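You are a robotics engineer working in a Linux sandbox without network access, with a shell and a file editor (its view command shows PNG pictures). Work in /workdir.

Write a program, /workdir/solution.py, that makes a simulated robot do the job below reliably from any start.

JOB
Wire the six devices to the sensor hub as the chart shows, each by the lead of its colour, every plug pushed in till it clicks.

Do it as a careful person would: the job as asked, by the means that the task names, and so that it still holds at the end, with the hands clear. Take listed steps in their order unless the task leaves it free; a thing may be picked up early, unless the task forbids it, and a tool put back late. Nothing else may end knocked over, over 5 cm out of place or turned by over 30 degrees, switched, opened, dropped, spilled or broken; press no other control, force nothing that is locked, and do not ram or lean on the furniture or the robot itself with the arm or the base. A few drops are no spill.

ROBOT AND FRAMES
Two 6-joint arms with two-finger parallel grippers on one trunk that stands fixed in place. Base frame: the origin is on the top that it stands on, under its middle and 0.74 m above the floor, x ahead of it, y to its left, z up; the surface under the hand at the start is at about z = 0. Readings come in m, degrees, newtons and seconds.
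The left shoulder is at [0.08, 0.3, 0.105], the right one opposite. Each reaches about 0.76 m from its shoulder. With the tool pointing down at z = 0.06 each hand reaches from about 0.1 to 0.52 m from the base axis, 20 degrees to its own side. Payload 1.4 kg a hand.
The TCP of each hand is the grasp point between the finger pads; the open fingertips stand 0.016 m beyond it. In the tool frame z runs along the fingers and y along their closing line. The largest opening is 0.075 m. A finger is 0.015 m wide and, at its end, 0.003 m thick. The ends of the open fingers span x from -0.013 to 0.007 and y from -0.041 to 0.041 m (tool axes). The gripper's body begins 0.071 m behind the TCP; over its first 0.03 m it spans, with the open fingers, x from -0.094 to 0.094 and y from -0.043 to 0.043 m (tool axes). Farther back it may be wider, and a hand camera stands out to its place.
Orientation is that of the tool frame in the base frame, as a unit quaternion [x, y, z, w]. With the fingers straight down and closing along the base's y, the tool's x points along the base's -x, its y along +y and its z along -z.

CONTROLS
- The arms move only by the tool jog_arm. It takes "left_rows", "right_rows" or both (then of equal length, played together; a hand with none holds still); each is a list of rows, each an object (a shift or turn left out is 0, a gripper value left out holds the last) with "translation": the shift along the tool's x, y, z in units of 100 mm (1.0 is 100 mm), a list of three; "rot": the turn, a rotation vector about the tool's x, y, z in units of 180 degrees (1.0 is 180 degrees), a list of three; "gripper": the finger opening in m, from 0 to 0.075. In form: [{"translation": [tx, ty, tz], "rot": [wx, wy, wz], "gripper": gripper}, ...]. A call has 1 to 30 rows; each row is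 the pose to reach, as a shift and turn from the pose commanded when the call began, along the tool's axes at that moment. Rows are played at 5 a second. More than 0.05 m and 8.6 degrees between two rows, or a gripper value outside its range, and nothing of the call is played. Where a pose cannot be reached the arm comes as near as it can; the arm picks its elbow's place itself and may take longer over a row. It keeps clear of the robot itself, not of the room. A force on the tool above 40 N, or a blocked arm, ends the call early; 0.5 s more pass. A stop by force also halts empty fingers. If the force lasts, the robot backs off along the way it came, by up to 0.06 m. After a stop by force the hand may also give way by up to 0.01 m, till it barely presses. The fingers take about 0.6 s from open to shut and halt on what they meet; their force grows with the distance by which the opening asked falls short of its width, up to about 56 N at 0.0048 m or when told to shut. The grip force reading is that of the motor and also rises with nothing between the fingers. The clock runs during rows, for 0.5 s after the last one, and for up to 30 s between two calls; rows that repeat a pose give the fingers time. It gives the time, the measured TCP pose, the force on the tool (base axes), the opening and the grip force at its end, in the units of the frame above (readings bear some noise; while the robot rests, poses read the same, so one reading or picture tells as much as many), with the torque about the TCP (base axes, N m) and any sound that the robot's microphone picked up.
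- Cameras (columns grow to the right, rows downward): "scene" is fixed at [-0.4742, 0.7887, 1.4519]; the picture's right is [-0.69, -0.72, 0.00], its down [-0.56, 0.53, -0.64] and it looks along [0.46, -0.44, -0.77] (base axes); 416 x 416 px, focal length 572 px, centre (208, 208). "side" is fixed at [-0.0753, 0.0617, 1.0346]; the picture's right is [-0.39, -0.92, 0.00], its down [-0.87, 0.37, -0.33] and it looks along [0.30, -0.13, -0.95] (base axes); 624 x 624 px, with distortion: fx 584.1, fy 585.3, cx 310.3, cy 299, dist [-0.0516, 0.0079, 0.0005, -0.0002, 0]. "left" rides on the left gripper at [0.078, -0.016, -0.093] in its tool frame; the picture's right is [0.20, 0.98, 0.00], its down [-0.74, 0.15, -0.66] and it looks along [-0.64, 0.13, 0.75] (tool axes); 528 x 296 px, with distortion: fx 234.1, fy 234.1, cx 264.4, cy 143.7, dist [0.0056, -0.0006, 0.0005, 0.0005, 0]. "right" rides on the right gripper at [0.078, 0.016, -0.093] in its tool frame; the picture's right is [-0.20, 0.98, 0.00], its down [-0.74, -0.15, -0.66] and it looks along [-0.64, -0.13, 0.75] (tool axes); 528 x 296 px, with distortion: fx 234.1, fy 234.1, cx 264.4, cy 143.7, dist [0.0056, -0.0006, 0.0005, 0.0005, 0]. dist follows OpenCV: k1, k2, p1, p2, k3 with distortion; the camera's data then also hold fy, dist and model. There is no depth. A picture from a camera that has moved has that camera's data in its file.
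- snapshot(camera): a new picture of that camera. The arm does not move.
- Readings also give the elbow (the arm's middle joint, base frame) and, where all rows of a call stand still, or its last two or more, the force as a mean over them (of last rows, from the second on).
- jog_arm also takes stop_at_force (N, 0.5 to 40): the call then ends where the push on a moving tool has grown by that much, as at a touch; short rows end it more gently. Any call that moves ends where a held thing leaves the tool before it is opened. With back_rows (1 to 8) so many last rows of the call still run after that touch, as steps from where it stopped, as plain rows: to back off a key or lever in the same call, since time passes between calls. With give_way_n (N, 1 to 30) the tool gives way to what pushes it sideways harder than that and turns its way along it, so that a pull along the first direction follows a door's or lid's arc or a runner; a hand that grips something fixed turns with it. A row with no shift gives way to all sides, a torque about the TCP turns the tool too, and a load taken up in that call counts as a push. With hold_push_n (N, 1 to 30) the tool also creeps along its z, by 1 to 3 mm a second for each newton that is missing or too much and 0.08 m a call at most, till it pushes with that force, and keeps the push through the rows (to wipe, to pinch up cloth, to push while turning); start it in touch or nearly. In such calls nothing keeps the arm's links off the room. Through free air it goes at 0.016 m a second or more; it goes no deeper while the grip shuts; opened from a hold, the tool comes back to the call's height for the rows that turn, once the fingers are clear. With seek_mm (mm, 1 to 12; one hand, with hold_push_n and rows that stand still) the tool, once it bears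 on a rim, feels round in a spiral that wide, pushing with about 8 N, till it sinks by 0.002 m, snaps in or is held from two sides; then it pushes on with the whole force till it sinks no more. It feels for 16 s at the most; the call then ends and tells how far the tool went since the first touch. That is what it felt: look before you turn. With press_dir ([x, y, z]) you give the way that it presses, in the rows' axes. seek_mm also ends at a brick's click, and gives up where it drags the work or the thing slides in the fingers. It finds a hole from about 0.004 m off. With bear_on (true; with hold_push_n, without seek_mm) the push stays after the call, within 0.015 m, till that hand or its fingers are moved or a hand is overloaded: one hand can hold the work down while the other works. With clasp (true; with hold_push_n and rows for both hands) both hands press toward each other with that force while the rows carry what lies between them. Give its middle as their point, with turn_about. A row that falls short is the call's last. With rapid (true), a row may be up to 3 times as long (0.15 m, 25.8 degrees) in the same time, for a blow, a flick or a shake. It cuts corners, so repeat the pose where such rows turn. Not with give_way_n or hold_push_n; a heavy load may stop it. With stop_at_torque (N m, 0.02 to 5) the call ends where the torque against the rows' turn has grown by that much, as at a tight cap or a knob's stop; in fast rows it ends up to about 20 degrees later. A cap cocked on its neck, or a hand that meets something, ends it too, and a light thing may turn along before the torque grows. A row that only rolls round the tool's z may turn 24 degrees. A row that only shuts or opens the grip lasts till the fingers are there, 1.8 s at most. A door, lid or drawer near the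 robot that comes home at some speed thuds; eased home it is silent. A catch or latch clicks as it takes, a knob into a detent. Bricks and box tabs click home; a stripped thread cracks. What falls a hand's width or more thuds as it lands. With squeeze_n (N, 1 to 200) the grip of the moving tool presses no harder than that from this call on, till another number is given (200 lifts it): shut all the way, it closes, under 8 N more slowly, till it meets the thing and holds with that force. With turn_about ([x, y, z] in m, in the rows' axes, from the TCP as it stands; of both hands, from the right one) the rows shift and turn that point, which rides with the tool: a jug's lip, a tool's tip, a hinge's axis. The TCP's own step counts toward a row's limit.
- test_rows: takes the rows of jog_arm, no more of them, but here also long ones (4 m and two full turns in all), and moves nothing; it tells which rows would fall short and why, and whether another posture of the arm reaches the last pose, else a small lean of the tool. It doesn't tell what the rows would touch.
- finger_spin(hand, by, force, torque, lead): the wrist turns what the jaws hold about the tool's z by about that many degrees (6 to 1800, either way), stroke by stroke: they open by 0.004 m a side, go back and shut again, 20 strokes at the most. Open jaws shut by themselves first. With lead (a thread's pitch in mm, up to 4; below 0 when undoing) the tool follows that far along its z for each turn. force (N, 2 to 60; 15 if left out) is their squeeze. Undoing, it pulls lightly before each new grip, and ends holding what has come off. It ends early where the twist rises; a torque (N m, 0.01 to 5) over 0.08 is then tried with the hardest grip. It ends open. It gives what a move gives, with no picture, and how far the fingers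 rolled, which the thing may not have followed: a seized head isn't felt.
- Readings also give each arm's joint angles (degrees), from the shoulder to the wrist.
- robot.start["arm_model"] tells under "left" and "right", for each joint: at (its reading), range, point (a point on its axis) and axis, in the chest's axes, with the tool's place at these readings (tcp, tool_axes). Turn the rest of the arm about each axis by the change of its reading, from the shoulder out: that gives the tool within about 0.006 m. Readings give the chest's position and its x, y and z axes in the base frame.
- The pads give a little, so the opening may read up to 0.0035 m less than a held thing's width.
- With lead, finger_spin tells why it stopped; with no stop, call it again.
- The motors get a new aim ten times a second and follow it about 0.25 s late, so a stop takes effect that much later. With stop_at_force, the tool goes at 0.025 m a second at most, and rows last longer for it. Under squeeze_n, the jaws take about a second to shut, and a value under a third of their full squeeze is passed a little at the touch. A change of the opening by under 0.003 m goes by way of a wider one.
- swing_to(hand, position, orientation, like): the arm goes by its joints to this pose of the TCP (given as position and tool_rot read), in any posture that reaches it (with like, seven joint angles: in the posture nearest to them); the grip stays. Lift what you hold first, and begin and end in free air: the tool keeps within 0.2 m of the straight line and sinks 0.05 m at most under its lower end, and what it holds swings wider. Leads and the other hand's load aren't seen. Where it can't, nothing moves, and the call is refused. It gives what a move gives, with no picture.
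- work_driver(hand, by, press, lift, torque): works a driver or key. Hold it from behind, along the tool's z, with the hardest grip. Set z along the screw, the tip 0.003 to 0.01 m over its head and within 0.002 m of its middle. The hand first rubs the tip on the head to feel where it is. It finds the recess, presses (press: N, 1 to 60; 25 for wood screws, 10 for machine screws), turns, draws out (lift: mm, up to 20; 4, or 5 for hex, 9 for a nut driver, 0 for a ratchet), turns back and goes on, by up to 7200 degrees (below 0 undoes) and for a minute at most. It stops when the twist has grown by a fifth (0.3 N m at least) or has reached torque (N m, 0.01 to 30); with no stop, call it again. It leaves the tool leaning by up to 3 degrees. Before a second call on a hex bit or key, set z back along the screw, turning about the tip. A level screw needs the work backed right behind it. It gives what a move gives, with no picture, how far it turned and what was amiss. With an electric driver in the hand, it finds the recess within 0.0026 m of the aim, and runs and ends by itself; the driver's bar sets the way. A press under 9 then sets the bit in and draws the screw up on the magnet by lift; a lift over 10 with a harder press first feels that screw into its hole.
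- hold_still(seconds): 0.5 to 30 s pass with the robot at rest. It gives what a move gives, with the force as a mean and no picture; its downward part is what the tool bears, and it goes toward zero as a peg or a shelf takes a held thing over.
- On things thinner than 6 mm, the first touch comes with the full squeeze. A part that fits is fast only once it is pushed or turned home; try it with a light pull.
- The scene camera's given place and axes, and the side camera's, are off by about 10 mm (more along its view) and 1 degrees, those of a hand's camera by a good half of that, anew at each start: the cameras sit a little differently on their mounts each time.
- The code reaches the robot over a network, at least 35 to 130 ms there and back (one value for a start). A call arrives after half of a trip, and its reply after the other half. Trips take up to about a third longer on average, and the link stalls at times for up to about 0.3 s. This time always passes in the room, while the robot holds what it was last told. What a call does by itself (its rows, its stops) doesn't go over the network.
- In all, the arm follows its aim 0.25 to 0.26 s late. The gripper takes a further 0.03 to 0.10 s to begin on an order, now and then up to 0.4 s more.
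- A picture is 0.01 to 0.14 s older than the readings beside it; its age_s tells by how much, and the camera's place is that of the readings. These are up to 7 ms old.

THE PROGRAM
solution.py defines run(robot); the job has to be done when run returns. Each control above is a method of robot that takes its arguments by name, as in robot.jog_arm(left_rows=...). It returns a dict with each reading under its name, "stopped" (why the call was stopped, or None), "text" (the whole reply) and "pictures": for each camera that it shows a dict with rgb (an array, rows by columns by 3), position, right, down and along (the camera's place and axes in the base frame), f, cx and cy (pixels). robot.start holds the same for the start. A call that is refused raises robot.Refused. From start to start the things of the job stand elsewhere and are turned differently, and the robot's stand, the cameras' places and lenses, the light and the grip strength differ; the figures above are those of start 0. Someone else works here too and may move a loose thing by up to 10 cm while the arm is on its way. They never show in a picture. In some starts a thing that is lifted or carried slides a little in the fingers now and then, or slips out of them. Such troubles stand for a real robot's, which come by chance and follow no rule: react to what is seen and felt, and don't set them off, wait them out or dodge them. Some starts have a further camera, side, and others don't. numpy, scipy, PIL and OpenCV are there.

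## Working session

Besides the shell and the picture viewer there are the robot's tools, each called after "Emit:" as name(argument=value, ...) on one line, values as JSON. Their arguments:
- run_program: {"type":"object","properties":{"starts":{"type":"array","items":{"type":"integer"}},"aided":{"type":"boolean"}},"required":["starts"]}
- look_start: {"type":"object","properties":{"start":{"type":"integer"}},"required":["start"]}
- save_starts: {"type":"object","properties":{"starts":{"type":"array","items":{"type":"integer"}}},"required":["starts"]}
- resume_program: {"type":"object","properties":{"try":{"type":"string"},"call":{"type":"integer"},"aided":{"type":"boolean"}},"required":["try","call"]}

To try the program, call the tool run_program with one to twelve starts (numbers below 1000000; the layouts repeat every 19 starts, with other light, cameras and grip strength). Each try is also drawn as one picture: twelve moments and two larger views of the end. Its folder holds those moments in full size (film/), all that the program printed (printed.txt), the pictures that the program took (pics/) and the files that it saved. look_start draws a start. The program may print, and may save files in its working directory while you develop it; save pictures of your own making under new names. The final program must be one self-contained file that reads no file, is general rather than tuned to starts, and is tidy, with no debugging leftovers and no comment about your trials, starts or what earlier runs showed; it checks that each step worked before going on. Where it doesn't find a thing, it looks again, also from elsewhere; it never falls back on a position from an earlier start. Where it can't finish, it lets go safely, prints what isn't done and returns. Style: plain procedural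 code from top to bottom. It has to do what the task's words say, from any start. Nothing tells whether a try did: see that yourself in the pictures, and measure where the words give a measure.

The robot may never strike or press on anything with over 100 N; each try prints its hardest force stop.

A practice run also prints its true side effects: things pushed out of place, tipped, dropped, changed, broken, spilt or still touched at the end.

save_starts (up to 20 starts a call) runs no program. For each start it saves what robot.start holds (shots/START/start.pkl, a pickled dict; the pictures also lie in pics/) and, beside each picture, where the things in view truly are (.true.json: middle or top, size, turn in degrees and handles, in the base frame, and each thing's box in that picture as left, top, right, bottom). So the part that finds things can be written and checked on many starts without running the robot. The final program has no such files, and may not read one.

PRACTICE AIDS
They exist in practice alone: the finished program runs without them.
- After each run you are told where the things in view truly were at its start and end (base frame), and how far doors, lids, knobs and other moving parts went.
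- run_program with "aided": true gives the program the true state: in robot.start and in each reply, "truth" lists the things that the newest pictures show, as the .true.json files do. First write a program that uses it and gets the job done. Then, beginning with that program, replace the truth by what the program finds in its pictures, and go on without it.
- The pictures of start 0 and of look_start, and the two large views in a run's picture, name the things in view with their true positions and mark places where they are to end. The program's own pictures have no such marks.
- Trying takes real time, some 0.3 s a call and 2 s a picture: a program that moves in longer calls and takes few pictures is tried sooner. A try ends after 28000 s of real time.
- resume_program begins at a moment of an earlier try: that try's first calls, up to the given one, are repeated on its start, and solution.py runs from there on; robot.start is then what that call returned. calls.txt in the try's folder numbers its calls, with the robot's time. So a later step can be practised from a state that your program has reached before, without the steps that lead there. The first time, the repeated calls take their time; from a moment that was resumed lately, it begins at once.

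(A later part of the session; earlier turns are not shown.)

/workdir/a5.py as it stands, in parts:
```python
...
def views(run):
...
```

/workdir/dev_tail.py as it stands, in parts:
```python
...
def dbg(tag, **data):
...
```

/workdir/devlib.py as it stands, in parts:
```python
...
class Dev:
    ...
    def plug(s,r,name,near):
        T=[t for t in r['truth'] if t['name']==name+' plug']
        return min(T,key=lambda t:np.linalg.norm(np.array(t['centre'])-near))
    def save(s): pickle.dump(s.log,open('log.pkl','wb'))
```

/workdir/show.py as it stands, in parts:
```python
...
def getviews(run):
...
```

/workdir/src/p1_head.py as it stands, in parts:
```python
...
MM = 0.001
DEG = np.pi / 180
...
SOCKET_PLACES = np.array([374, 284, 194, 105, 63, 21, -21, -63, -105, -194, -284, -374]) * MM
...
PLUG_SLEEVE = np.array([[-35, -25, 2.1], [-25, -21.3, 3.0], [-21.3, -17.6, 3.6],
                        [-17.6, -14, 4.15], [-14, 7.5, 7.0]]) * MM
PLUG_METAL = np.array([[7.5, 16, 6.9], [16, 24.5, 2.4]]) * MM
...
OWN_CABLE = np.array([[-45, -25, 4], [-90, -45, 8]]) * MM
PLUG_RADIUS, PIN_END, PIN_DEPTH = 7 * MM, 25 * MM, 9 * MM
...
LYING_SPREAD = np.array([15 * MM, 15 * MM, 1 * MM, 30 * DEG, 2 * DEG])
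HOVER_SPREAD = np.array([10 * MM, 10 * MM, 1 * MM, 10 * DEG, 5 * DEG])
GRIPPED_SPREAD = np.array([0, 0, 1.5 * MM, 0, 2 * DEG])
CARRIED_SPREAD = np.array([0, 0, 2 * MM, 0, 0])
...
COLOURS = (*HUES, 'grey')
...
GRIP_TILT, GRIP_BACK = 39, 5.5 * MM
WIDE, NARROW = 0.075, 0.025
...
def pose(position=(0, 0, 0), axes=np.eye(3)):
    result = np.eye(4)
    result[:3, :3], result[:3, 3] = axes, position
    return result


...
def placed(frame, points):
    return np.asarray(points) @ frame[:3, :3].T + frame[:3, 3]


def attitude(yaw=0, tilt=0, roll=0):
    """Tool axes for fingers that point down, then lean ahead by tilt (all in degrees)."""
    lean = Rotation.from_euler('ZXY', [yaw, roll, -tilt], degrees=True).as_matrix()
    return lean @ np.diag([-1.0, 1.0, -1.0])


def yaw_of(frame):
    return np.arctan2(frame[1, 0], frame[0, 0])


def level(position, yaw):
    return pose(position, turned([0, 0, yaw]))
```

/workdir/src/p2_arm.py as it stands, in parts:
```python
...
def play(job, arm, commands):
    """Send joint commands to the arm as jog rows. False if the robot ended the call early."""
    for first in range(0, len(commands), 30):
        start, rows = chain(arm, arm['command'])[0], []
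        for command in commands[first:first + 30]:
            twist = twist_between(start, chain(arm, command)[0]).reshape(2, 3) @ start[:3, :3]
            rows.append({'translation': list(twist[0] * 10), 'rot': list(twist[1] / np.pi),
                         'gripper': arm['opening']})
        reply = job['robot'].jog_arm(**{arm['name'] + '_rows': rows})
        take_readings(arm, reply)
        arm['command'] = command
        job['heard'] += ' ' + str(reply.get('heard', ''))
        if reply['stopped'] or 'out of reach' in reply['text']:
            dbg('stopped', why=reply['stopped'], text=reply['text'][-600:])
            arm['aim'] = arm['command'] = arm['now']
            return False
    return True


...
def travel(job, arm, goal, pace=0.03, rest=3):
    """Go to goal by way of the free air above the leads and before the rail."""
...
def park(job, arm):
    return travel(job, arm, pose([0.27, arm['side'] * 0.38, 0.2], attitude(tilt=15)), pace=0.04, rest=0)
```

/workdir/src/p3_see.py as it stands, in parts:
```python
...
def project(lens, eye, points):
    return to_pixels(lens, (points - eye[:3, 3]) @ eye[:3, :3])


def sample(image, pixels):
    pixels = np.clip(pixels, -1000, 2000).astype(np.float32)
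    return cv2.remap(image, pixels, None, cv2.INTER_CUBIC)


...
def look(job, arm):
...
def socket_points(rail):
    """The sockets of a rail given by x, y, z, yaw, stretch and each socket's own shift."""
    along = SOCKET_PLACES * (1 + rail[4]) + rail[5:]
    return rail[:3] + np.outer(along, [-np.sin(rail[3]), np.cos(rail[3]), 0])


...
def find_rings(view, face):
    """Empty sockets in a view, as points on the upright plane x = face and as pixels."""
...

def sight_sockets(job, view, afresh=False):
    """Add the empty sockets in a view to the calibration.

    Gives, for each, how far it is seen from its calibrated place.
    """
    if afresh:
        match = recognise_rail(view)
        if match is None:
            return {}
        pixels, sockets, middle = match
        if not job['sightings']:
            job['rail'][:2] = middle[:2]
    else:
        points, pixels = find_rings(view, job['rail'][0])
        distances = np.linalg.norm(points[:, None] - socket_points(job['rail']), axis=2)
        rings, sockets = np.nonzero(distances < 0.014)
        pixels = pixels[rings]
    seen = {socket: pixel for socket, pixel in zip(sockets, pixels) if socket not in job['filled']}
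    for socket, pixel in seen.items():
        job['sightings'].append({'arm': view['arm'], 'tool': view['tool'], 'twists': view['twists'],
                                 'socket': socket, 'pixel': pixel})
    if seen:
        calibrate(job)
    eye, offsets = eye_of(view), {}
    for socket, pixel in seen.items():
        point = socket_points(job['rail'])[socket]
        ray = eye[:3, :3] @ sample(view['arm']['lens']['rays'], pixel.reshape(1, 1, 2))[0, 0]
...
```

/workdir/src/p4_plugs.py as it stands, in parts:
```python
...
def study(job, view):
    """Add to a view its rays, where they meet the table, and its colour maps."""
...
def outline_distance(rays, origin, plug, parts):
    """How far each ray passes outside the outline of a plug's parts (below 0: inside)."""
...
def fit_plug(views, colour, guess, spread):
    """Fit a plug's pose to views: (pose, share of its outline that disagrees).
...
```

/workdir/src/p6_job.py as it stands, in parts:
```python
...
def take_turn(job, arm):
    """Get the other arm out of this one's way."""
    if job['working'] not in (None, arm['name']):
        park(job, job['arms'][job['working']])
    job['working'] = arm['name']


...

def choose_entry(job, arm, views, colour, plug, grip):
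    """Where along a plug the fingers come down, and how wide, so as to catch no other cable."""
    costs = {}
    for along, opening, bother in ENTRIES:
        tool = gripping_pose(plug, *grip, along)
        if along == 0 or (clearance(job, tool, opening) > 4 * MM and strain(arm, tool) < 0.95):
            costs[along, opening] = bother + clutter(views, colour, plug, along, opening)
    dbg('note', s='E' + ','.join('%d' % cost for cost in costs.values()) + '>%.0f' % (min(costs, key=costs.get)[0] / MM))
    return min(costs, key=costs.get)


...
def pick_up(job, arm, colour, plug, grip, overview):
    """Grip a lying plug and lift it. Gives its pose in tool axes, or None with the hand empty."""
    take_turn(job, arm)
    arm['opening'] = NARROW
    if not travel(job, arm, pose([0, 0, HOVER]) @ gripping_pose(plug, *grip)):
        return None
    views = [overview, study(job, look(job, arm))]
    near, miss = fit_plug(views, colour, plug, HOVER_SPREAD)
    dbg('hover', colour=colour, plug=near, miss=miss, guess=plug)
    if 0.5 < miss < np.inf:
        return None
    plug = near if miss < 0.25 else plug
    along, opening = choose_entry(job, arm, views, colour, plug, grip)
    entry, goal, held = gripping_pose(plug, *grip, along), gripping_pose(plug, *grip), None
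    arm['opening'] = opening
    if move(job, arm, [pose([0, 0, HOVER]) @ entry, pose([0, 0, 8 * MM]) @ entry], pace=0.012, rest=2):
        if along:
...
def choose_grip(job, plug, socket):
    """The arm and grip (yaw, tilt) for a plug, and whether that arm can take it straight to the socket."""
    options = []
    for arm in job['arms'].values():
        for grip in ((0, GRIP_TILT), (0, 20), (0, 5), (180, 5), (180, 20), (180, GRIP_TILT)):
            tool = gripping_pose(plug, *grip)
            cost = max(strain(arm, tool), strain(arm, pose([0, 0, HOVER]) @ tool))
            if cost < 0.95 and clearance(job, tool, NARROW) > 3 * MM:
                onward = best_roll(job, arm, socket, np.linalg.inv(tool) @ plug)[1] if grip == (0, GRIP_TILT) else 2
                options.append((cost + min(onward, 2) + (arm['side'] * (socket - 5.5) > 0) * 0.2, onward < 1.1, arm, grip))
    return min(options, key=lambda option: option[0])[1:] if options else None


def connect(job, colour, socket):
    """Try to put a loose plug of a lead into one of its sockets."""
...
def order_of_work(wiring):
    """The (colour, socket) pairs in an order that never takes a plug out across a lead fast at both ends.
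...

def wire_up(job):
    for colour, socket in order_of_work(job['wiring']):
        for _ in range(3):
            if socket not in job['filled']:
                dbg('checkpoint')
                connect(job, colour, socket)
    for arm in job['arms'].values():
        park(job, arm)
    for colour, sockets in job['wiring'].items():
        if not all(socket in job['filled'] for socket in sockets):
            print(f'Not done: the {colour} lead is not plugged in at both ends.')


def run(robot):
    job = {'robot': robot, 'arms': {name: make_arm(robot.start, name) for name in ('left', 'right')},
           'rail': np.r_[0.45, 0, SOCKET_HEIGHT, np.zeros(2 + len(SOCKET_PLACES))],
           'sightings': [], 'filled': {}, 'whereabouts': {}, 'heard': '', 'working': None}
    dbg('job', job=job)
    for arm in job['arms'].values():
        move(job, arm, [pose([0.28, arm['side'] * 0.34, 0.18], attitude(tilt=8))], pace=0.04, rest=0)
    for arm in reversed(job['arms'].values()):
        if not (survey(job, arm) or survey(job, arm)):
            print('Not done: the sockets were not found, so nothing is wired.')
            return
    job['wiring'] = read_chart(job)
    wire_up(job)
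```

```bash
cd /workdir; cat build.py dev_tail.py br.py lib.py t5.py show.py; ls runs | tail -20
```

```text
"""build.py final | LIMIT | LIMIT RUN TIME TAG [experiment.py]: join src/p*.py into solution.py"""
import glob,sys,re,pickle,base64,zlib
a=sys.argv[1:]
src=''.join(open(f).read() for f in sorted(glob.glob('/workdir/src/p*.py')))
if a==['final']:
    src=''.join(l for l in src.splitlines(True) if not l.lstrip().startswith('dbg('))
else:
    src+=open('/workdir/dev_tail.py').read()+'\n_LIMIT = %s\n_RESUME = None\n'%(a[0] if a else 1500)
    if a[1:]:
        d=(glob.glob(f'/workdir/runs/{a[1]}') or glob.glob(f'/workdir/runs/{a[1]}*'))[0]
        tag,t,c,blob=[k for k in pickle.load(open(d+'/check.pkl','rb')) if k[1]<=float(a[2]) and k[0]==a[3]][-1]
        src+='_RESUME = (%d, %r, %r)\n'%(c,base64.b64encode(zlib.compress(blob)),t)
        if a[4:]: src+=open(a[4]).read()
        print('resume try',d.split('/')[-1],'call',c,'time',t)
compile(src,'solution.py','exec'); open('/workdir/solution.py','w').write(src); print(len(src.splitlines()),'lines')


import pickle as _pickle, traceback as _tb, time as _time
_LOG = []
_CHECK = []
_STATE = {'clock': 0, 'truth': None, 'calls': 0}


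def dbg(tag, **data):
    import copy
    if tag == 'job':
        _STATE['job'] = data['job']; return
    if tag in ('checkpoint', 'grip'):
        job = _STATE['job']
        rays = {n: a['lens'].pop('rays') for n, a in job['arms'].items()}
        blob = _pickle.dumps(({k: v for k, v in job.items() if k != 'robot'}, data))
        for n, a in job['arms'].items(): a['lens']['rays'] = rays[n]
        _CHECK.append((tag, _STATE['clock'], _STATE['calls'], blob))
        if tag == 'checkpoint': return
    if tag == 'look':
        v = data.pop('view')
        data.update(arm=v['arm']['name'], png=cv2.imencode('.png', v['rgb'])[1].tobytes(), tool=v['tool'], twists=v['twists'], gap=v['gap'])
    _LOG.append((tag, _STATE['clock'], _STATE['calls'], copy.deepcopy(data), _STATE['truth']))
    if _STATE['clock'] > _LIMIT and not _STATE.get('over'):
        _STATE['over'] = True
        raise TimeoutError('dev limit')


class _Proxy:
    def __init__(s, robot):
        s.robot = robot; s.start = robot.start; s.Refused = robot.Refused

    def __getattr__(s, name):
        def call(**k):
            r = getattr(s.robot, name)(**k)
            _STATE['calls'] += 1
            _STATE['clock'] = r.get('clock', _STATE['clock']); _STATE['truth'] = r.get('truth')
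            extra = {a: b for a, b in r.items() if a not in s.start and not a.startswith(('left', 'right', 'chest', 'clock', 'text', 'pictures')) and 'joints allow' not in a and 'mean' not in a and a not in ('taken', 'truth')}
            if name != 'snapshot':
                _LOG.append(('reply', _STATE['clock'], _STATE['calls'], dict(extra=extra, stopped=r.get('stopped'), **{a: r.get(a) for a in ('left_ft_force', 'right_ft_force', 'left_finger_gap', 'right_finger_gap', 'left_grasp_force', 'right_grasp_force')}), None))
            return r
        return call


_run = run


def run(robot):
    try:
        if _RESUME:
            import base64, zlib
            job, data = _pickle.loads(zlib.decompress(base64.b64decode(_RESUME[1])))
            _STATE.update(job=job, calls=_RESUME[0], clock=_RESUME[2])
            for a in job['arms'].values():
                m = a['lens']['matrix']
                a['lens'] = make_lens(dict(rgb=np.zeros((296, 528)), f=m[0, 0], fy=m[1, 1], cx=m[0, 2], cy=m[1, 2], dist=a['lens']['distortion']))
            job['robot'] = _Proxy(robot)
            experiment(job, data)
        else:
            _run(_Proxy(robot))
    except Exception:
        print(_tb.format_exc()[-500:] if 'dev limit' not in _tb.format_exc() else 'dev limit')
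    job = _STATE.get('job', {})
    _pickle.dump(_CHECK, open('check.pkl', 'wb'))
    print('filled', len(job.get('filled', {})), 'clock', _STATE['clock'])
    _pickle.dump((_LOG, robot.start, {k: v for k, v in job.items() if k not in ('robot', 'sightings')}), open('log.pkl', 'wb'))


def experiment(job, data):
    wire_up(job)
"""br.py RUN [t0 t1]: one line per attempt"""
from show import *
def near(truth,col,p):
    ts=[t for t in truth or [] if t['name']==col+' plug']
    return min(ts,key=lambda t:np.linalg.norm(t['centre']-p)) if ts else None
def brief(run,t0=0,t1=1e9):
    L,st,job=loadrun(run); col=''; n=-1; out=''; 
    def add(s):
        nonlocal out
        if t0<=t<=t1: out+=s
    for tag,t,c,d,truth in L:
        if tag=='look': n+=1
        col=d.get('colour',col)
        if tag=='search':
            add('\n%.0f v%d %s '%(t,n,col[:4])+'|'.join('%.0f,%.0f y%.0f m%.2f'%(*p[:2,3]*1e3,yaw_of(p)/DEG,m) for p,m in d['plugs']))
        elif tag=='choice': add(' >s%d'%d['socket'])
        elif tag=='hover':
            q=near(truth,col,d['plug'][:3,3]); add(' hov%d m%.2f p%.0f'%(n,d['miss'],np.arcsin(d['plug'][2,0])/DEG)+('/%d'%-abs(q['tilt']-90) if q else ''))
        elif tag=='held':
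            if not d.get('carried',d['plug'][2,3]>0.03): add(' G%.1f m%.2f'%((np.linalg.inv(d['guess'])@d['held'])[2,3]*1e3,d['miss']))
            else: add(' A%.1f m%.2f'%((np.linalg.inv(d['guess'])@d['held'])[2,3]*1e3,d['miss']))
        elif tag=='grip' and not d['ok']: add(' NOGRIP %.1f'%(d['gap']*1e3))
        elif tag=='lined': add(' L%d'%n); k=0
        elif tag=='push':
            if 'snap' in d['heard']: add(' snap%d'%d['force']+(' POP' if 'pop' in d['heard'] else ''))
            elif d.get('last',d['force']>=23): add(' x%.0f'%(d['tip'][0]*1e3))
        elif tag=='filled': add(' OK')
        elif tag=='no path': add(' nopath%s'%(d['goal'][:3,3]*1e3).round().astype(int).tolist())
        elif tag=='stopped' and not d['why']: add(' REACH')
        elif tag=='reply':
            if d['stopped']: add(' [%.0f %s]'%(t,d['stopped'].split('):')[-1].split('(the read')[0].split(';')[0].replace('the force on the tool passed its limit at','F').replace('the arm was ','').strip()[:35]))
            h=d['extra'].get('heard')
            if h and h!='snap': add(' <%s>'%h)
            for e in d['extra']:
                if 'leant' in e: add(' LEANT')
        elif tag=='note': add(' '+d['s'])
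    print('==',run,out)
if __name__=='__main__':
    a=sys.argv[1:]; ts=[float(x) for x in a if '_' not in x]
    for r in a:
        if '_' in r: brief(r+'/' if False else r,*ts)
import os; os.environ['OMP_NUM_THREADS']='1'; os.environ['OPENBLAS_NUM_THREADS']='1'
import glob,pickle,time,sys
DBG=[]
def dbg(tag,**k): DBG.append((tag,k))
exec(''.join(open(f).read() for f in sorted(glob.glob('/workdir/src/p*.py'))))
from util import save,grid,up,load
np.set_printoptions(precision=2,suppress=True,linewidth=190)
from show import *
print(order_of_work(read_chart(None)))
# two-view fits and clutter on logged search+hover pairs
for run in ('012','013_start6','013_start1'):
  V,job=getviews(run)
  for k,v in enumerate(V):
    for tag,d in v['fits']:
        if tag!='hover': continue
        col=d['colour']; vs=[study(dict(rail=u['rail']),u) for u in (V[k-1],v)]
        t=time.time(); p,m=fit_plug(vs,col,d['guess'],HOVER_SPREAD)
        print(k,col,P(p),round(m,2),tr(v['truth'],col,p),[int(clutter(vs,col,p,a,o)) for a,o,_ in ENTRIES],round(time.time()-t,2))
"""show.py RUN [from to]: digest of a dev log"""
from lib import *
def loadrun(run):
    d=(glob.glob(f'/workdir/runs/{run}') or glob.glob(f'/workdir/runs/{run}*'))[0]; return pickle.load(open(d+'/log.pkl','rb'))
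def P(T): return '%.0f,%.0f,%.1f y%.0f p%.0f'%(*(T[:3,3]*1e3),yaw_of(T)/DEG,np.arcsin(T[2,0])/DEG)
def tr(truth,col,T):
    ts=[t for t in truth or [] if t['name']==col+' plug']
    if not ts: return ''
    t=min(ts,key=lambda t:np.linalg.norm(t['centre']-T[:3,3])); return ' err %s y%.0f tilt%s'%(((T[:3,3]-t['centre'])*1e3).round(1),(yaw_of(T)/DEG-t['yaw'])%180-90,t['tilt'])
def digest(run,t0=0,t1=1e9,skip=('move','reply','look','sockets','extra')):
    L,st,job=loadrun(run); col=''; n=-1
    for tag,t,c,d,truth in L:
        if tag=='look': n+=1
        col=d.get('colour',col)
        if not t0<=t<=t1: continue
        if tag=='reply':
            ex={k[:60]:str(v)[:60] for k,v in d['extra'].items() if not k.startswith('stop') and not (k=='heard' and v=='snap')}
            if d['stopped'] or ex: print('%.0f'%t,c,'REPLY',(d['stopped'] or '')[:85],ex or '',d['left_ft_force'] if d['stopped'] else '',d['right_ft_force'] if d['stopped'] else '')
        if tag=='stopped':
            if not d['why']: print('%.0f'%t,c,'OUT OF REACH',d['text'][-150:])
            continue
        if tag in skip: continue
        h='%.0f c%d v%d %s'%(t,c,n,tag)
        if tag=='move': print(h,d['arm'][0],(d['goal'][:3,3]*1e3).round(),'off',(d['off'][:3]*1e3).round(1),(d['off'][3:]/DEG).round(1),'rest',d['rest'],'T' if d['touching'] else '')
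        elif tag=='sockets': print(h,{int(k):tuple((v[1:]*1e3).round(1).tolist()) for k,v in d['offsets'].items()},(d['rail'][:2]*1e3).round(1))
        elif tag=='search': print(h,col,[P(p)+' m%.2f'%m+tr(truth,col,p) for p,m in d['plugs']])
        elif tag in('hover','joint'): print(h,P(d['plug']),'m%.2f'%d['miss'],tr(truth,col,d['plug']))
        elif tag=='held': print(h,(d['held'][:3,3]*1e3).round(1),'p%.1f'%(np.arctan2(d['held'][2,0],-d['held'][0,0])/DEG),'y%.1f'%(d['held'][1,0]/DEG),'m%.2f'%d['miss'],tr(truth,col,d['plug']))
        elif tag=='lined': print(h,d['socket'],((d['tip']-d['target'])*1e3).round(1),'roll',d['roll'],tr(truth,col,d['plug']))
        elif tag=='push': print(h,d['force'],(d['tip']*1e3).round(1),d['heard'].strip())
        elif tag=='choice': print(h,col,d['socket'],P(d['plug']))
        elif tag=='tips': print(h,d['arm'],(d['shift']*1e3).round(1),d['miss'].round(1))
        elif tag=='grip': print(h,d['gap'],d['ok'])
        elif tag=='no path': print(h,(d['goal'][:3,3]*1e3).round())
        else: print(h,{k:(v.round(3).tolist() if isinstance(v,np.ndarray) else v) for k,v in d.items()})
def getviews(run):
    L,st,job=loadrun(run); V=[]
    for tag,t,c,d,truth in L:
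        if tag=='look':
            arm=dict(job['arms'][d['arm']],errors=d['errors'],mount=d['mount'])
            V.append(dict(arm=arm,rgb=cv2.imdecode(np.frombuffer(d['png'],np.uint8),1),tool=d['tool'],twists=d['twists'],gap=d['gap'],rail=d['rail'],truth=truth,t=t,fits=[]))
        elif V and tag in('hover','held'): V[-1]['fits'].append((tag,d))
        elif V and tag=='search': V[-1]['fits']+=[(tag,dict(plug=p,miss=m,colour=d['colour'])) for p,m in d['plugs']]
    return V,job
def draw(v,k='',f=1.0,crop=None):
    im=v['rgb'].copy(); im=up(im,f) if f!=1 else im
    for tag,d in v['fits']:
        e=(project(v['arm']['lens'],eye_of(v),placed(d['plug'],[[-0.014,0,0],[0.025,0,0]]))+0.5)*f-0.5
        cv2.arrowedLine(im,tuple(e[0].round().astype(int)),tuple(e[1].round().astype(int)),(255,0,0),1)
    if crop: im=im[int(crop[1]*f):int(crop[3]*f),int(crop[0]*f):int(crop[2]*f)]
    im=np.ascontiguousarray(im[::-1,::-1]); cv2.putText(im,str(k),(3,14),0,0.5,(0,255,255),1); return im
if __name__=='__main__':
    a=sys.argv
    if len(a)>2 and a[2]=='v':
        V,job=getviews(a[1]); save('t',grid([draw(V[int(k)],k) for k in a[3:]],2 if len(a)<9 else 3))
    elif len(a)>4: digest(a[1],float(a[2]),float(a[3]),skip=a[4].split(','))
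    else: digest(a[1],*map(float,a[2:4]))
002_start8
003_start8
004_start8
005_start1
005_start13
005_start2
005_start6
005_start8
006_start8
007_start8
008_start8
009_start8
010_start8
011_start8
012_start8
013_start1
013_start13
013_start2
013_start6
```

View /workdir/start0/pics/000_side.png

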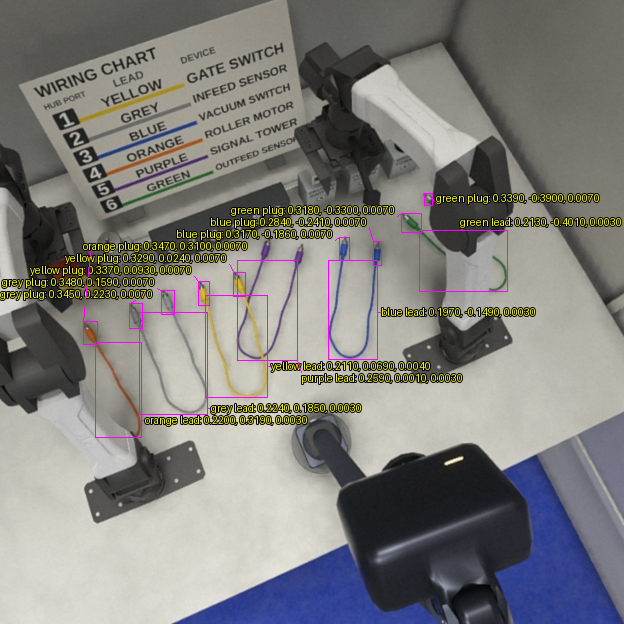

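```bash
cd /workdir; python3 t5.py 2>&1 | tail -40; ls runs/013_start1; ls shots | head -30
```

```text
[('grey', 0), ('purple', 11), ('yellow', 1), ('green', 10), ('blue', 5), ('orange', 6), ('grey', 4), ('purple', 7), ('blue', 9), ('orange', 2), ('yellow', 3), ('green', 8)]
15 yellow 407,74,8.4 y-1 p-3 0.01  err [-5.   1.3  1.4] y-0 tilt90 [0, 0, 0, 0, 5] 0.05
19 yellow 432,8,7.1 y-41 p-0 0.03  err [-2.5  2.3  0.1] y0 tilt90 [24, 0, 310, 0, 319] 0.09
23 grey 295,149,9.3 y40 p-7 inf  err [-4.1  4.5  2.3] y2 tilt90 [140, 71, 0, 0, 23] 0.05
25 grey 299,143,9.3 y45 p-6 inf  err [-4.5  3.5  2.3] y2 tilt90 [48, 82, 0, 1, 0] 0.06
27 grey 308,138,8.7 y44 p-5 inf  err [-2.7  3.8  1.7] y1 tilt90 [12, 81, 0, 0, 0] 0.05
32 grey 386,19,9.5 y-32 p-9 0.03  err [-0.8 -0.8 -0.5] y0 tilt79 [94, 0, 39, 0, 18] 0.06
37 grey 386,22,11.2 y-27 p-14 0.04  err [-2.1  1.7  1.2] y2 tilt77 [0, 0, 0, 0, 0] 0.08
15 yellow 403,81,7.6 y1 p-2 0.02  err [-7.3  0.7  0.6] y1 tilt90 [0, 0, 1, 0, 42] 0.05
22 yellow 408,40,4.0 y-58 p6 0.03  err [ 1.1  2.1 -3. ] y-3 tilt90 [40, 0, 6, 0, 27] 0.11
27 grey 424,193,9.4 y2 p-5 0.27  err [-5.9  3.3  2.4] y1 tilt90 [0, 0, 615, 0, 889] 0.06
32 grey 440,136,8.1 y17 p-3 inf  err [-5.6  0.7  1.1] y-1 tilt90 [701, 169, 140, 83, 51] 0.05
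34 grey 443,137,6.7 y19 p1 inf  err [-3.7  2.2 -0.3] y-2 tilt90 [418, 173, 4, 138, 21] 0.04
36 grey 442,137,7.2 y20 p-1 inf  err [-4.9  1.7  0.2] y-1 tilt90 [364, 144, 3, 133, 20] 0.05
38 orange 383,351,8.7 y-4 p-3 0.01  err [-3.7  2.2  1.7] y-1 tilt90 [0, 0, 0, 0, 0] 0.06
43 orange 381,290,6.4 y51 p1 0.02  err [-1.7  1.6 -0.6] y-1 tilt90 [97, 11, 34, 0, 0] 0.06
51 orange 399,224,6.2 y26 p1 0.02  err [-3.1  1.7 -0.8] y-0 tilt90 [107, 0, 156, 0, 12] 0.06
58 purple 369,-36,8.4 y-21 p-4 0.01  [0, 0, 0, 0, 0] 0.06
63 purple 364,-151,7.0 y-36 p-1 0.02  [211, 0, 265, 0, 173] 0.06
70 blue 376,-179,8.3 y-30 p2 0.02  err [-3.4  1.2 -0.7] y-0 tilt100 [0, 0, 0, 61, 0] 0.08
74 blue 378,27,10.3 y19 p-9 0.15  err [-6.   1.9  2.3] y24 tilt86 [196, 235, 0, 48, 0] 0.08
79 blue 353,-205,6.2 y-56 p1 0.01  err [-4.9  2.  -0.8] y0 tilt90 [0, 0, 0, 0, 0] 0.05
84 green 408,-282,7.4 y-2 p-2 0.01  err [-6.2  2.2  0.4] y-1 tilt90 [2, 0, 252, 0, 530] 0.06
86 green 413,-278,6.8 y0 p-1 0.02  err [-4.9  1.9 -0.2] y0 tilt90 [11, 0, 458, 0, 630] 0.05
91 green 415,-348,7.8 y-44 p-3 0.02  err [-6.5  2.   0.8] y0 tilt90 [147, 0, 316, 0, 0] 0.05
15 yellow 297,16,7.5 y15 p-1 0.01  err [-2.5  5.6  0.5] y-1 tilt90 [0, 0, 0, 0, 0] 0.05
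24 yellow 294,62,7.1 y-75 p-0 0.05  err [0.6 7.7 0.1] y-1 tilt90 [0, 0, 0, 0, 0] 0.12
29 grey 278,176,7.3 y28 p-5 0.25  err [-1.6  5.9  0.3] y-0 tilt90 [11, 0, 0, 0, 0] 0.05
34 grey 365,93,6.8 y-41 p-3 0.05  err [-0.7  5.9 -0.2] y-1 tilt90 [138, 16, 1, 11, 0] 0.07
39 orange 356,234,7.7 y-12 p-1 0.16  err [0.3 5.2 0.7] y-2 tilt90 [0, 5, 0, 3, 190] 0.05
41 orange 358,233,7.9 y-12 p-1 0.2  err [-0.5  5.5  0.9] y-1 tilt90 [0, 17, 11, 8, 256] 0.05
46 orange 349,182,10.6 y48 p-8 0.03  err [-3.  -1.   3.6] y-1 tilt89 [99, 127, 77, 122, 33] 0.08
53 orange 336,125,10.1 y42 p-9 0.05  err [-2.5  4.6  1.1] y0 tilt81 [138, 371, 143, 260, 227] 0.08
62 purple 374,-147,5.5 y24 p4 0.03  err [ 22.8 -54.7  -1.5] y0 tilt90 [0, 0, 1, 0, 1] 0.07
67 purple 338,-154,2.9 y65 p7 0.03  err [-3.5  5.  -4.1] y2 tilt90 [0, 0, 0, 0, 0] 0.06
72 blue 358,-264,7.9 y-4 p-3 0.01  err [-8.2  3.7  0.9] y-1 tilt90 [0, 1, 175, 0, 367] 0.05
74 blue 369,-264,7.1 y-4 p-1 0.01  err [-7.3  3.7  0.1] y-1 tilt90 [9, 5, 495, 0, 778] 0.05
79 blue 390,-310,6.7 y12 p1 0.01  err [-6.3  3.7 -0.3] y-0 tilt90 [246, 4, 787, 0, 825] 0.05
88 blue 331,-285,7.7 y5 p-1 0.04  err [-7.   3.7  0.7] y0 tilt89 [0, 0, 0, 0, 0] 0.06
90 green 292,-381,6.3 y-64 p1 0.14  err [-5.8  3.2 -0.7] y1 tilt90 [30, 0, 1, 0, 0] 0.09
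calls.txt
check.pkl
film
film.png
log.pkl
pics
printed.txt
solution.py
0
1
10
11
12
13
14
15
16
17
18
2
3
4
5
6
7
8
9
```

```bash
cd /workdir; cat > t6.py <<'EOF'
from show import *
def vox(views, colour, plug, along, opening):
    grid = np.mgrid[-9:9.1:2, -opening / MM / 2 - 4:opening / MM / 2 + 4.1:2, 3:44:2].reshape(3, -1).T * MM
    grid[:, 0] += along - GRIP_BACK - 0.3 * grid[:, 2] * (grid[:, 0] < 0)
    points = placed(level([*plug[:2, 3], 0], yaw_of(plug)), grid)
    shown = []
    for view in views:
        origin, pixels = view['eye'][:3, 3], project(view['arm']['lens'], view['eye'], points)[None]
        rays = (points - origin) / np.linalg.norm(points - origin, axis=1, keepdims=True)
        own = outline_distance(rays, origin, plug, np.vstack([PLUG_SLEEVE, PLUG_METAL, OWN_CABLE])) < 2 * MM
        hidden = sample(view['hand'].astype(np.float32), pixels)[0] > 0.5
        shown.append([(hidden | (sample(view['maps'][other].astype(np.float32), pixels)[0] > 0.6))
                      & ~(own & (other in (colour, 'grey'))) for other in COLOURS])
    return points,np.all(shown, 0)
ims=[]
for run,k in (('012',19),('013_start6',32),('013_start6',63),('013_start1',53)):
    V,job=getviews(run); v=V[k]
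    d=[d for tag,d in v['fits'] if tag=='hover'][0]
    col=d['colour']; vs=[study(dict(rail=u['rail']),u) for u in (V[k-1],v)]
    p,m=fit_plug(vs,col,d['guess'],HOVER_SPREAD)
    pts,occ=vox(vs,col,p,0,NARROW); print(k,col,dict(zip(COLOURS,occ.sum(1))))
    for u in vs:
        im=u['rgb'].copy()
        for q in project(u['arm']['lens'],u['eye'],pts[occ.any(0)]): cv2.circle(im,tuple(q.round().astype(int)),0,(255,0,0),-1)
        ims.append(np.ascontiguousarray(im[::-1,::-1]))
save('t',grid(ims,2))
EOF
python3 t6.py
```

```text
19 yellow {'orange': np.int64(6), 'yellow': np.int64(7), 'green': np.int64(6), 'blue': np.int64(6), 'purple': np.int64(6), 'grey': np.int64(23)}
32 grey {'orange': np.int64(327), 'yellow': np.int64(607), 'green': np.int64(327), 'blue': np.int64(327), 'purple': np.int64(327), 'grey': np.int64(421)}
63 purple {'orange': np.int64(0), 'yellow': np.int64(0), 'green': np.int64(0), 'blue': np.int64(209), 'purple': np.int64(0), 'grey': np.int64(2)}
53 orange {'orange': np.int64(0), 'yellow': np.int64(138), 'green': np.int64(0), 'blue': np.int64(0), 'purple': np.int64(0), 'grey': np.int64(0)}
```

View /workdir/v/t.png

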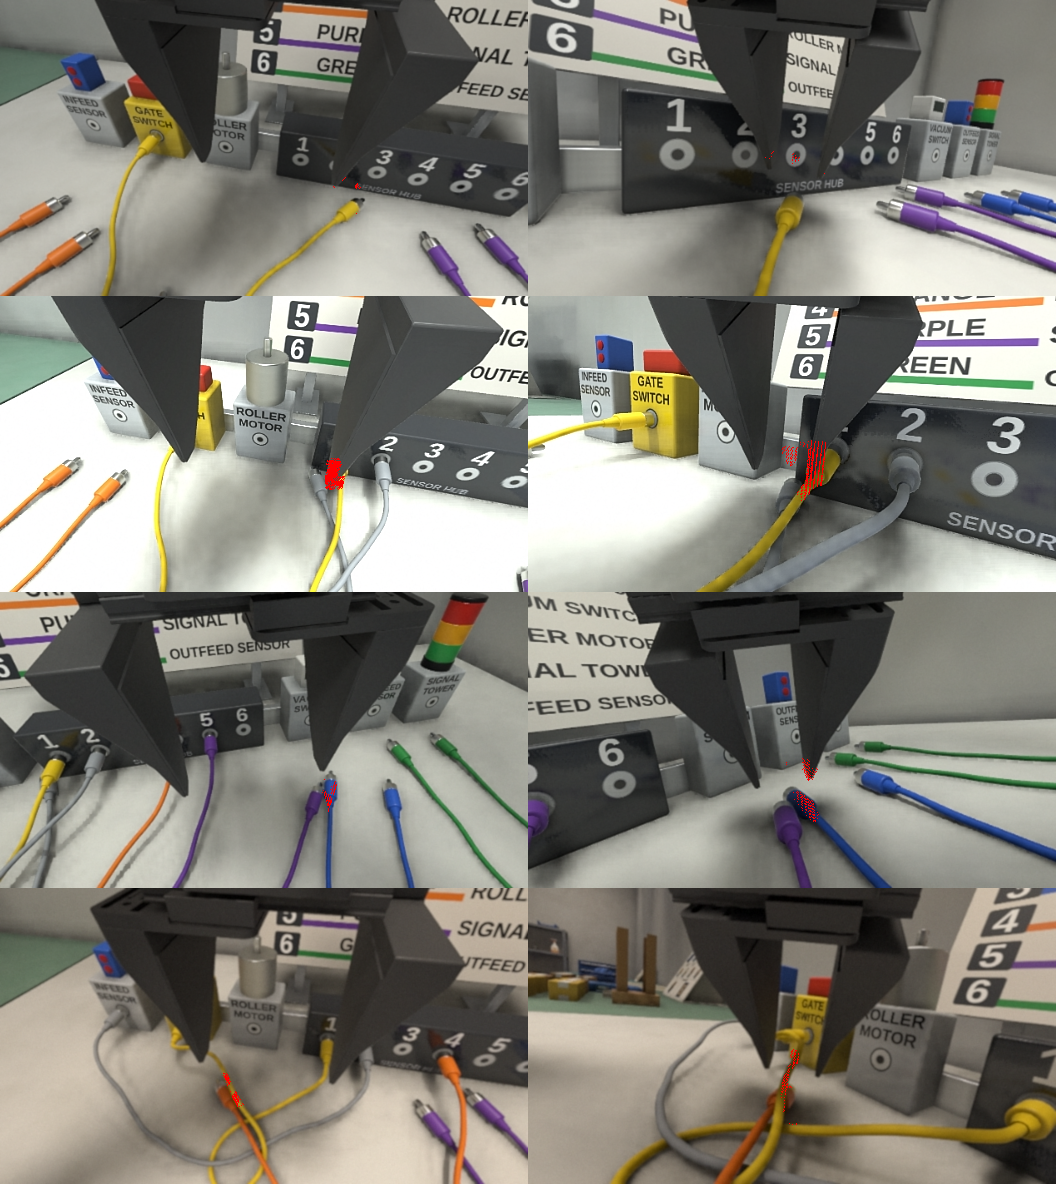

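```bash
cd /workdir; python3 - <<'EOF'
import re
p='src/p6_job.py'; s=open(p).read()
old=s[s.index("    shown = []\n"):s.index("def choose_entry")]
new='''    shown = []
    for view in views:
        origin, pixels = view['eye'][:3, 3], project(view['arm']['lens'], view['eye'], points)[None]
        rays = (points - origin) / np.linalg.norm(points - origin, axis=1, keepdims=True)
        own = outline_distance(rays, origin, plug, np.vstack([PLUG_SLEEVE, PLUG_METAL, OWN_CABLE])) < 2 * MM
        seen = []
        for other in COLOURS:
            if view is views[0]:
                shade = view['maps'][other] * (view['table'] if other == 'grey' else ~view['hand'])
            else:
                shade = np.maximum(view['maps'][other], view['hand'])
            seen.append((sample(shade.astype(np.float32), pixels)[0] > 0.6) & ~(own & (other in (colour, 'grey'))))
        shown.append(seen)
    return np.all(shown, 0).any(0).sum()


'''
s=s.replace(old,new)
s=s.replace('''    near, miss = fit_plug(views, colour, plug, HOVER_SPREAD)
''','''    near, miss = fit_plug(views, colour, plug, PROPPED_SPREAD)
    if near[2, 0] > -np.sin(7.5 * DEG) or miss > 0.15:
        near, miss = fit_plug(views[1:], colour, level([*plug[:2, 3], PLUG_RADIUS], yaw_of(plug)), HOVER_SPREAD)
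''')
old=s[s.index("def wire_up"):s.index("    for arm in job['arms'].values():\n        park(job, arm)\n    for colour")]
new='''def inspect(job):
    """Look along the rail and strike off the sockets that are seen to be empty."""
    job['pops'] = 0
    for arm in job['arms'].values():
        take_turn(job, arm)
        arm['opening'] = WIDE
        for aside in (0.06, 0.2, 0.33):
            place = [job['rail'][0] - 0.11, job['rail'][1] + arm['side'] * aside, 0.11]
            if travel(job, arm, pose(place, attitude(tilt=25)), pace=0.04):
                for socket in empty_sockets(job, look(job, arm)):
                    dbg('note', s='EMPTY%d' % socket) if socket in job['filled'] else 0
                    job['filled'].pop(socket, None)


def wire_up(job):
    for _ in range(4):
        for colour, socket in order_of_work(job['wiring']):
            for _ in range(3):
                if socket not in job['filled']:
                    dbg('checkpoint')
                    connect(job, colour, socket)
                if job['pops']:
                    inspect(job)
        inspect(job)
        if len(job['filled']) == len(SOCKET_PLACES):
            break
'''
s=s.replace(old,new)
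s=s.replace("'heard': '', 'working': None}","'heard': '', 'pops': 0, 'working': None}")
open(p,'w').write(s)

p='src/p2_arm.py'; s=open(p).read()
s=s.replace('''        job['heard'] += ' ' + str(reply.get('heard', ''))
''','''        job['heard'] += ' ' + str(reply.get('heard', ''))
        job['pops'] += 'pop' in str(reply.get('heard', ''))
''')
open(p,'w').write(s)

p='src/p3_see.py'; s=open(p).read()
s=s.replace('''        points, pixels = find_rings(view, job['rail'][0])
        distances = np.linalg.norm(points[:, None] - socket_points(job['rail']), axis=2)
        rings, sockets = np.nonzero(distances < 0.014)
        pixels = pixels[rings]
    seen = {socket: pixel for socket, pixel in zip(sockets, pixels) if socket not in job['filled']}
''','''        seen = dict(zip(sockets, pixels))
    else:
        seen = {socket: pixel for socket, pixel in empty_sockets(job, view).items() if socket not in job['filled']}
''').replace('''            job['rail'][:2] = middle[:2]
    else:
        seen = dict(zip(sockets, pixels))
''','''            job['rail'][:2] = middle[:2]
        seen = dict(zip(sockets, pixels))
''')
s=s.replace('''def sight_sockets(''','''def empty_sockets(job, view):
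    """The pixel of each socket whose ring and hole a view shows."""
    points, pixels = find_rings(view, job['rail'][0])
    distances = np.linalg.norm(points[:, None] - socket_points(job['rail']), axis=2)
    return {socket: pixels[ring] for ring, socket in zip(*np.nonzero(distances < 0.014))}


def sight_sockets(''')
open(p,'w').write(s)

p='src/p1_head.py'; s=open(p).read()
s=s.replace('''HOVER_SPREAD = np.array([10 * MM, 10 * MM, 1 * MM, 10 * DEG, 5 * DEG])
''','''HOVER_SPREAD = np.array([10 * MM, 10 * MM, 0, 10 * DEG, 0])
PROPPED_SPREAD = np.array([10 * MM, 10 * MM, 1 * MM, 10 * DEG, 5 * DEG])
''')
open(p,'w').write(s)
EOF
sed -n '/^def sight_sockets/,/^    for socket, pixel in seen/p' src/p3_see.py; sed -i 's/HOVER_SPREAD/PROPPED_SPREAD/' t5.py; python3 t5.py | cut -d' ' -f1,2,3,4,5,6 --complement | sed 's/.*tilt[0-9]* //' | tr '\n' ';'
```

```text
def sight_sockets(job, view, afresh=False):
    """Add the empty sockets in a view to the calibration.

    Gives, for each, how far it is seen from its calibrated place.
    """
    if afresh:
        match = recognise_rail(view)
        if match is None:
            return {}
        pixels, sockets, middle = match
        if not job['sightings']:
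            job['rail'][:2] = middle[:2]
        seen = dict(zip(sockets, pixels))
    else:
        seen = {socket: pixel for socket, pixel in empty_sockets(job, view).items() if socket not in job['filled']}
    for socket, pixel in seen.items():
('green', 10), ('blue', 5), ('orange', 6), ('grey', 4), ('purple', 7), ('blue', 9), ('orange', 2), ('yellow', 3), ('green', 8)];[0, 0, 0, 0, 0] 0.04;[1, 0, 0, 0, 0] 0.07;[139, 71, 0, 0, 0] 0.05;[48, 82, 0, 1, 0] 0.05;[12, 81, 0, 0, 0] 0.04;[0, 0, 0, 0, 0] 0.05;[0, 0, 0, 0, 0] 0.06;[0, 0, 0, 0, 0] 0.05;[0, 0, 0, 0, 0] 0.09;[0, 0, 0, 0, 0] 0.05;[88, 82, 0, 83, 0] 0.04;[417, 173, 0, 138, 0] 0.04;[367, 144, 0, 132, 0] 0.04;[0, 0, 0, 0, 0] 0.05;[97, 11, 34, 0, 0] 0.05;[107, 0, 156, 0, 12] 0.05; [0, 0, 0, 0, 0] 0.05; [210, 0, 160, 0, 4] 0.05;[0, 0, 0, 61, 0] 0.06;[196, 235, 0, 48, 0] 0.06;[0, 0, 0, 0, 0] 0.04;[2, 0, 157, 0, 196] 0.04;[11, 0, 223, 0, 189] 0.04;[0, 0, 0, 0, 0] 0.04;[0, 0, 0, 0, 0] 0.04;[0, 0, 0, 0, 0] 0.1;[11, 0, 0, 0, 0] 0.04;[0, 0, 0, 0, 0] 0.06;[0, 5, 0, 3, 190] 0.04;[0, 17, 11, 8, 256] 0.04;[100, 127, 77, 122, 33] 0.07;[138, 371, 134, 260, 55] 0.06;[0, 0, 0, 0, 0] 0.06;[0, 0, 0, 0, 0] 0.05;[0, 1, 0, 0, 0] 0.04;[9, 5, 0, 0, 0] 0.04;[8, 4, 0, 0, 0] 0.04;[0, 0, 0, 0, 0] 0.05;[9, 0, 0, 0, 0] 0.08;
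```

```bash
cd /workdir; python3 build.py 800
```

```text
1106 lines
```

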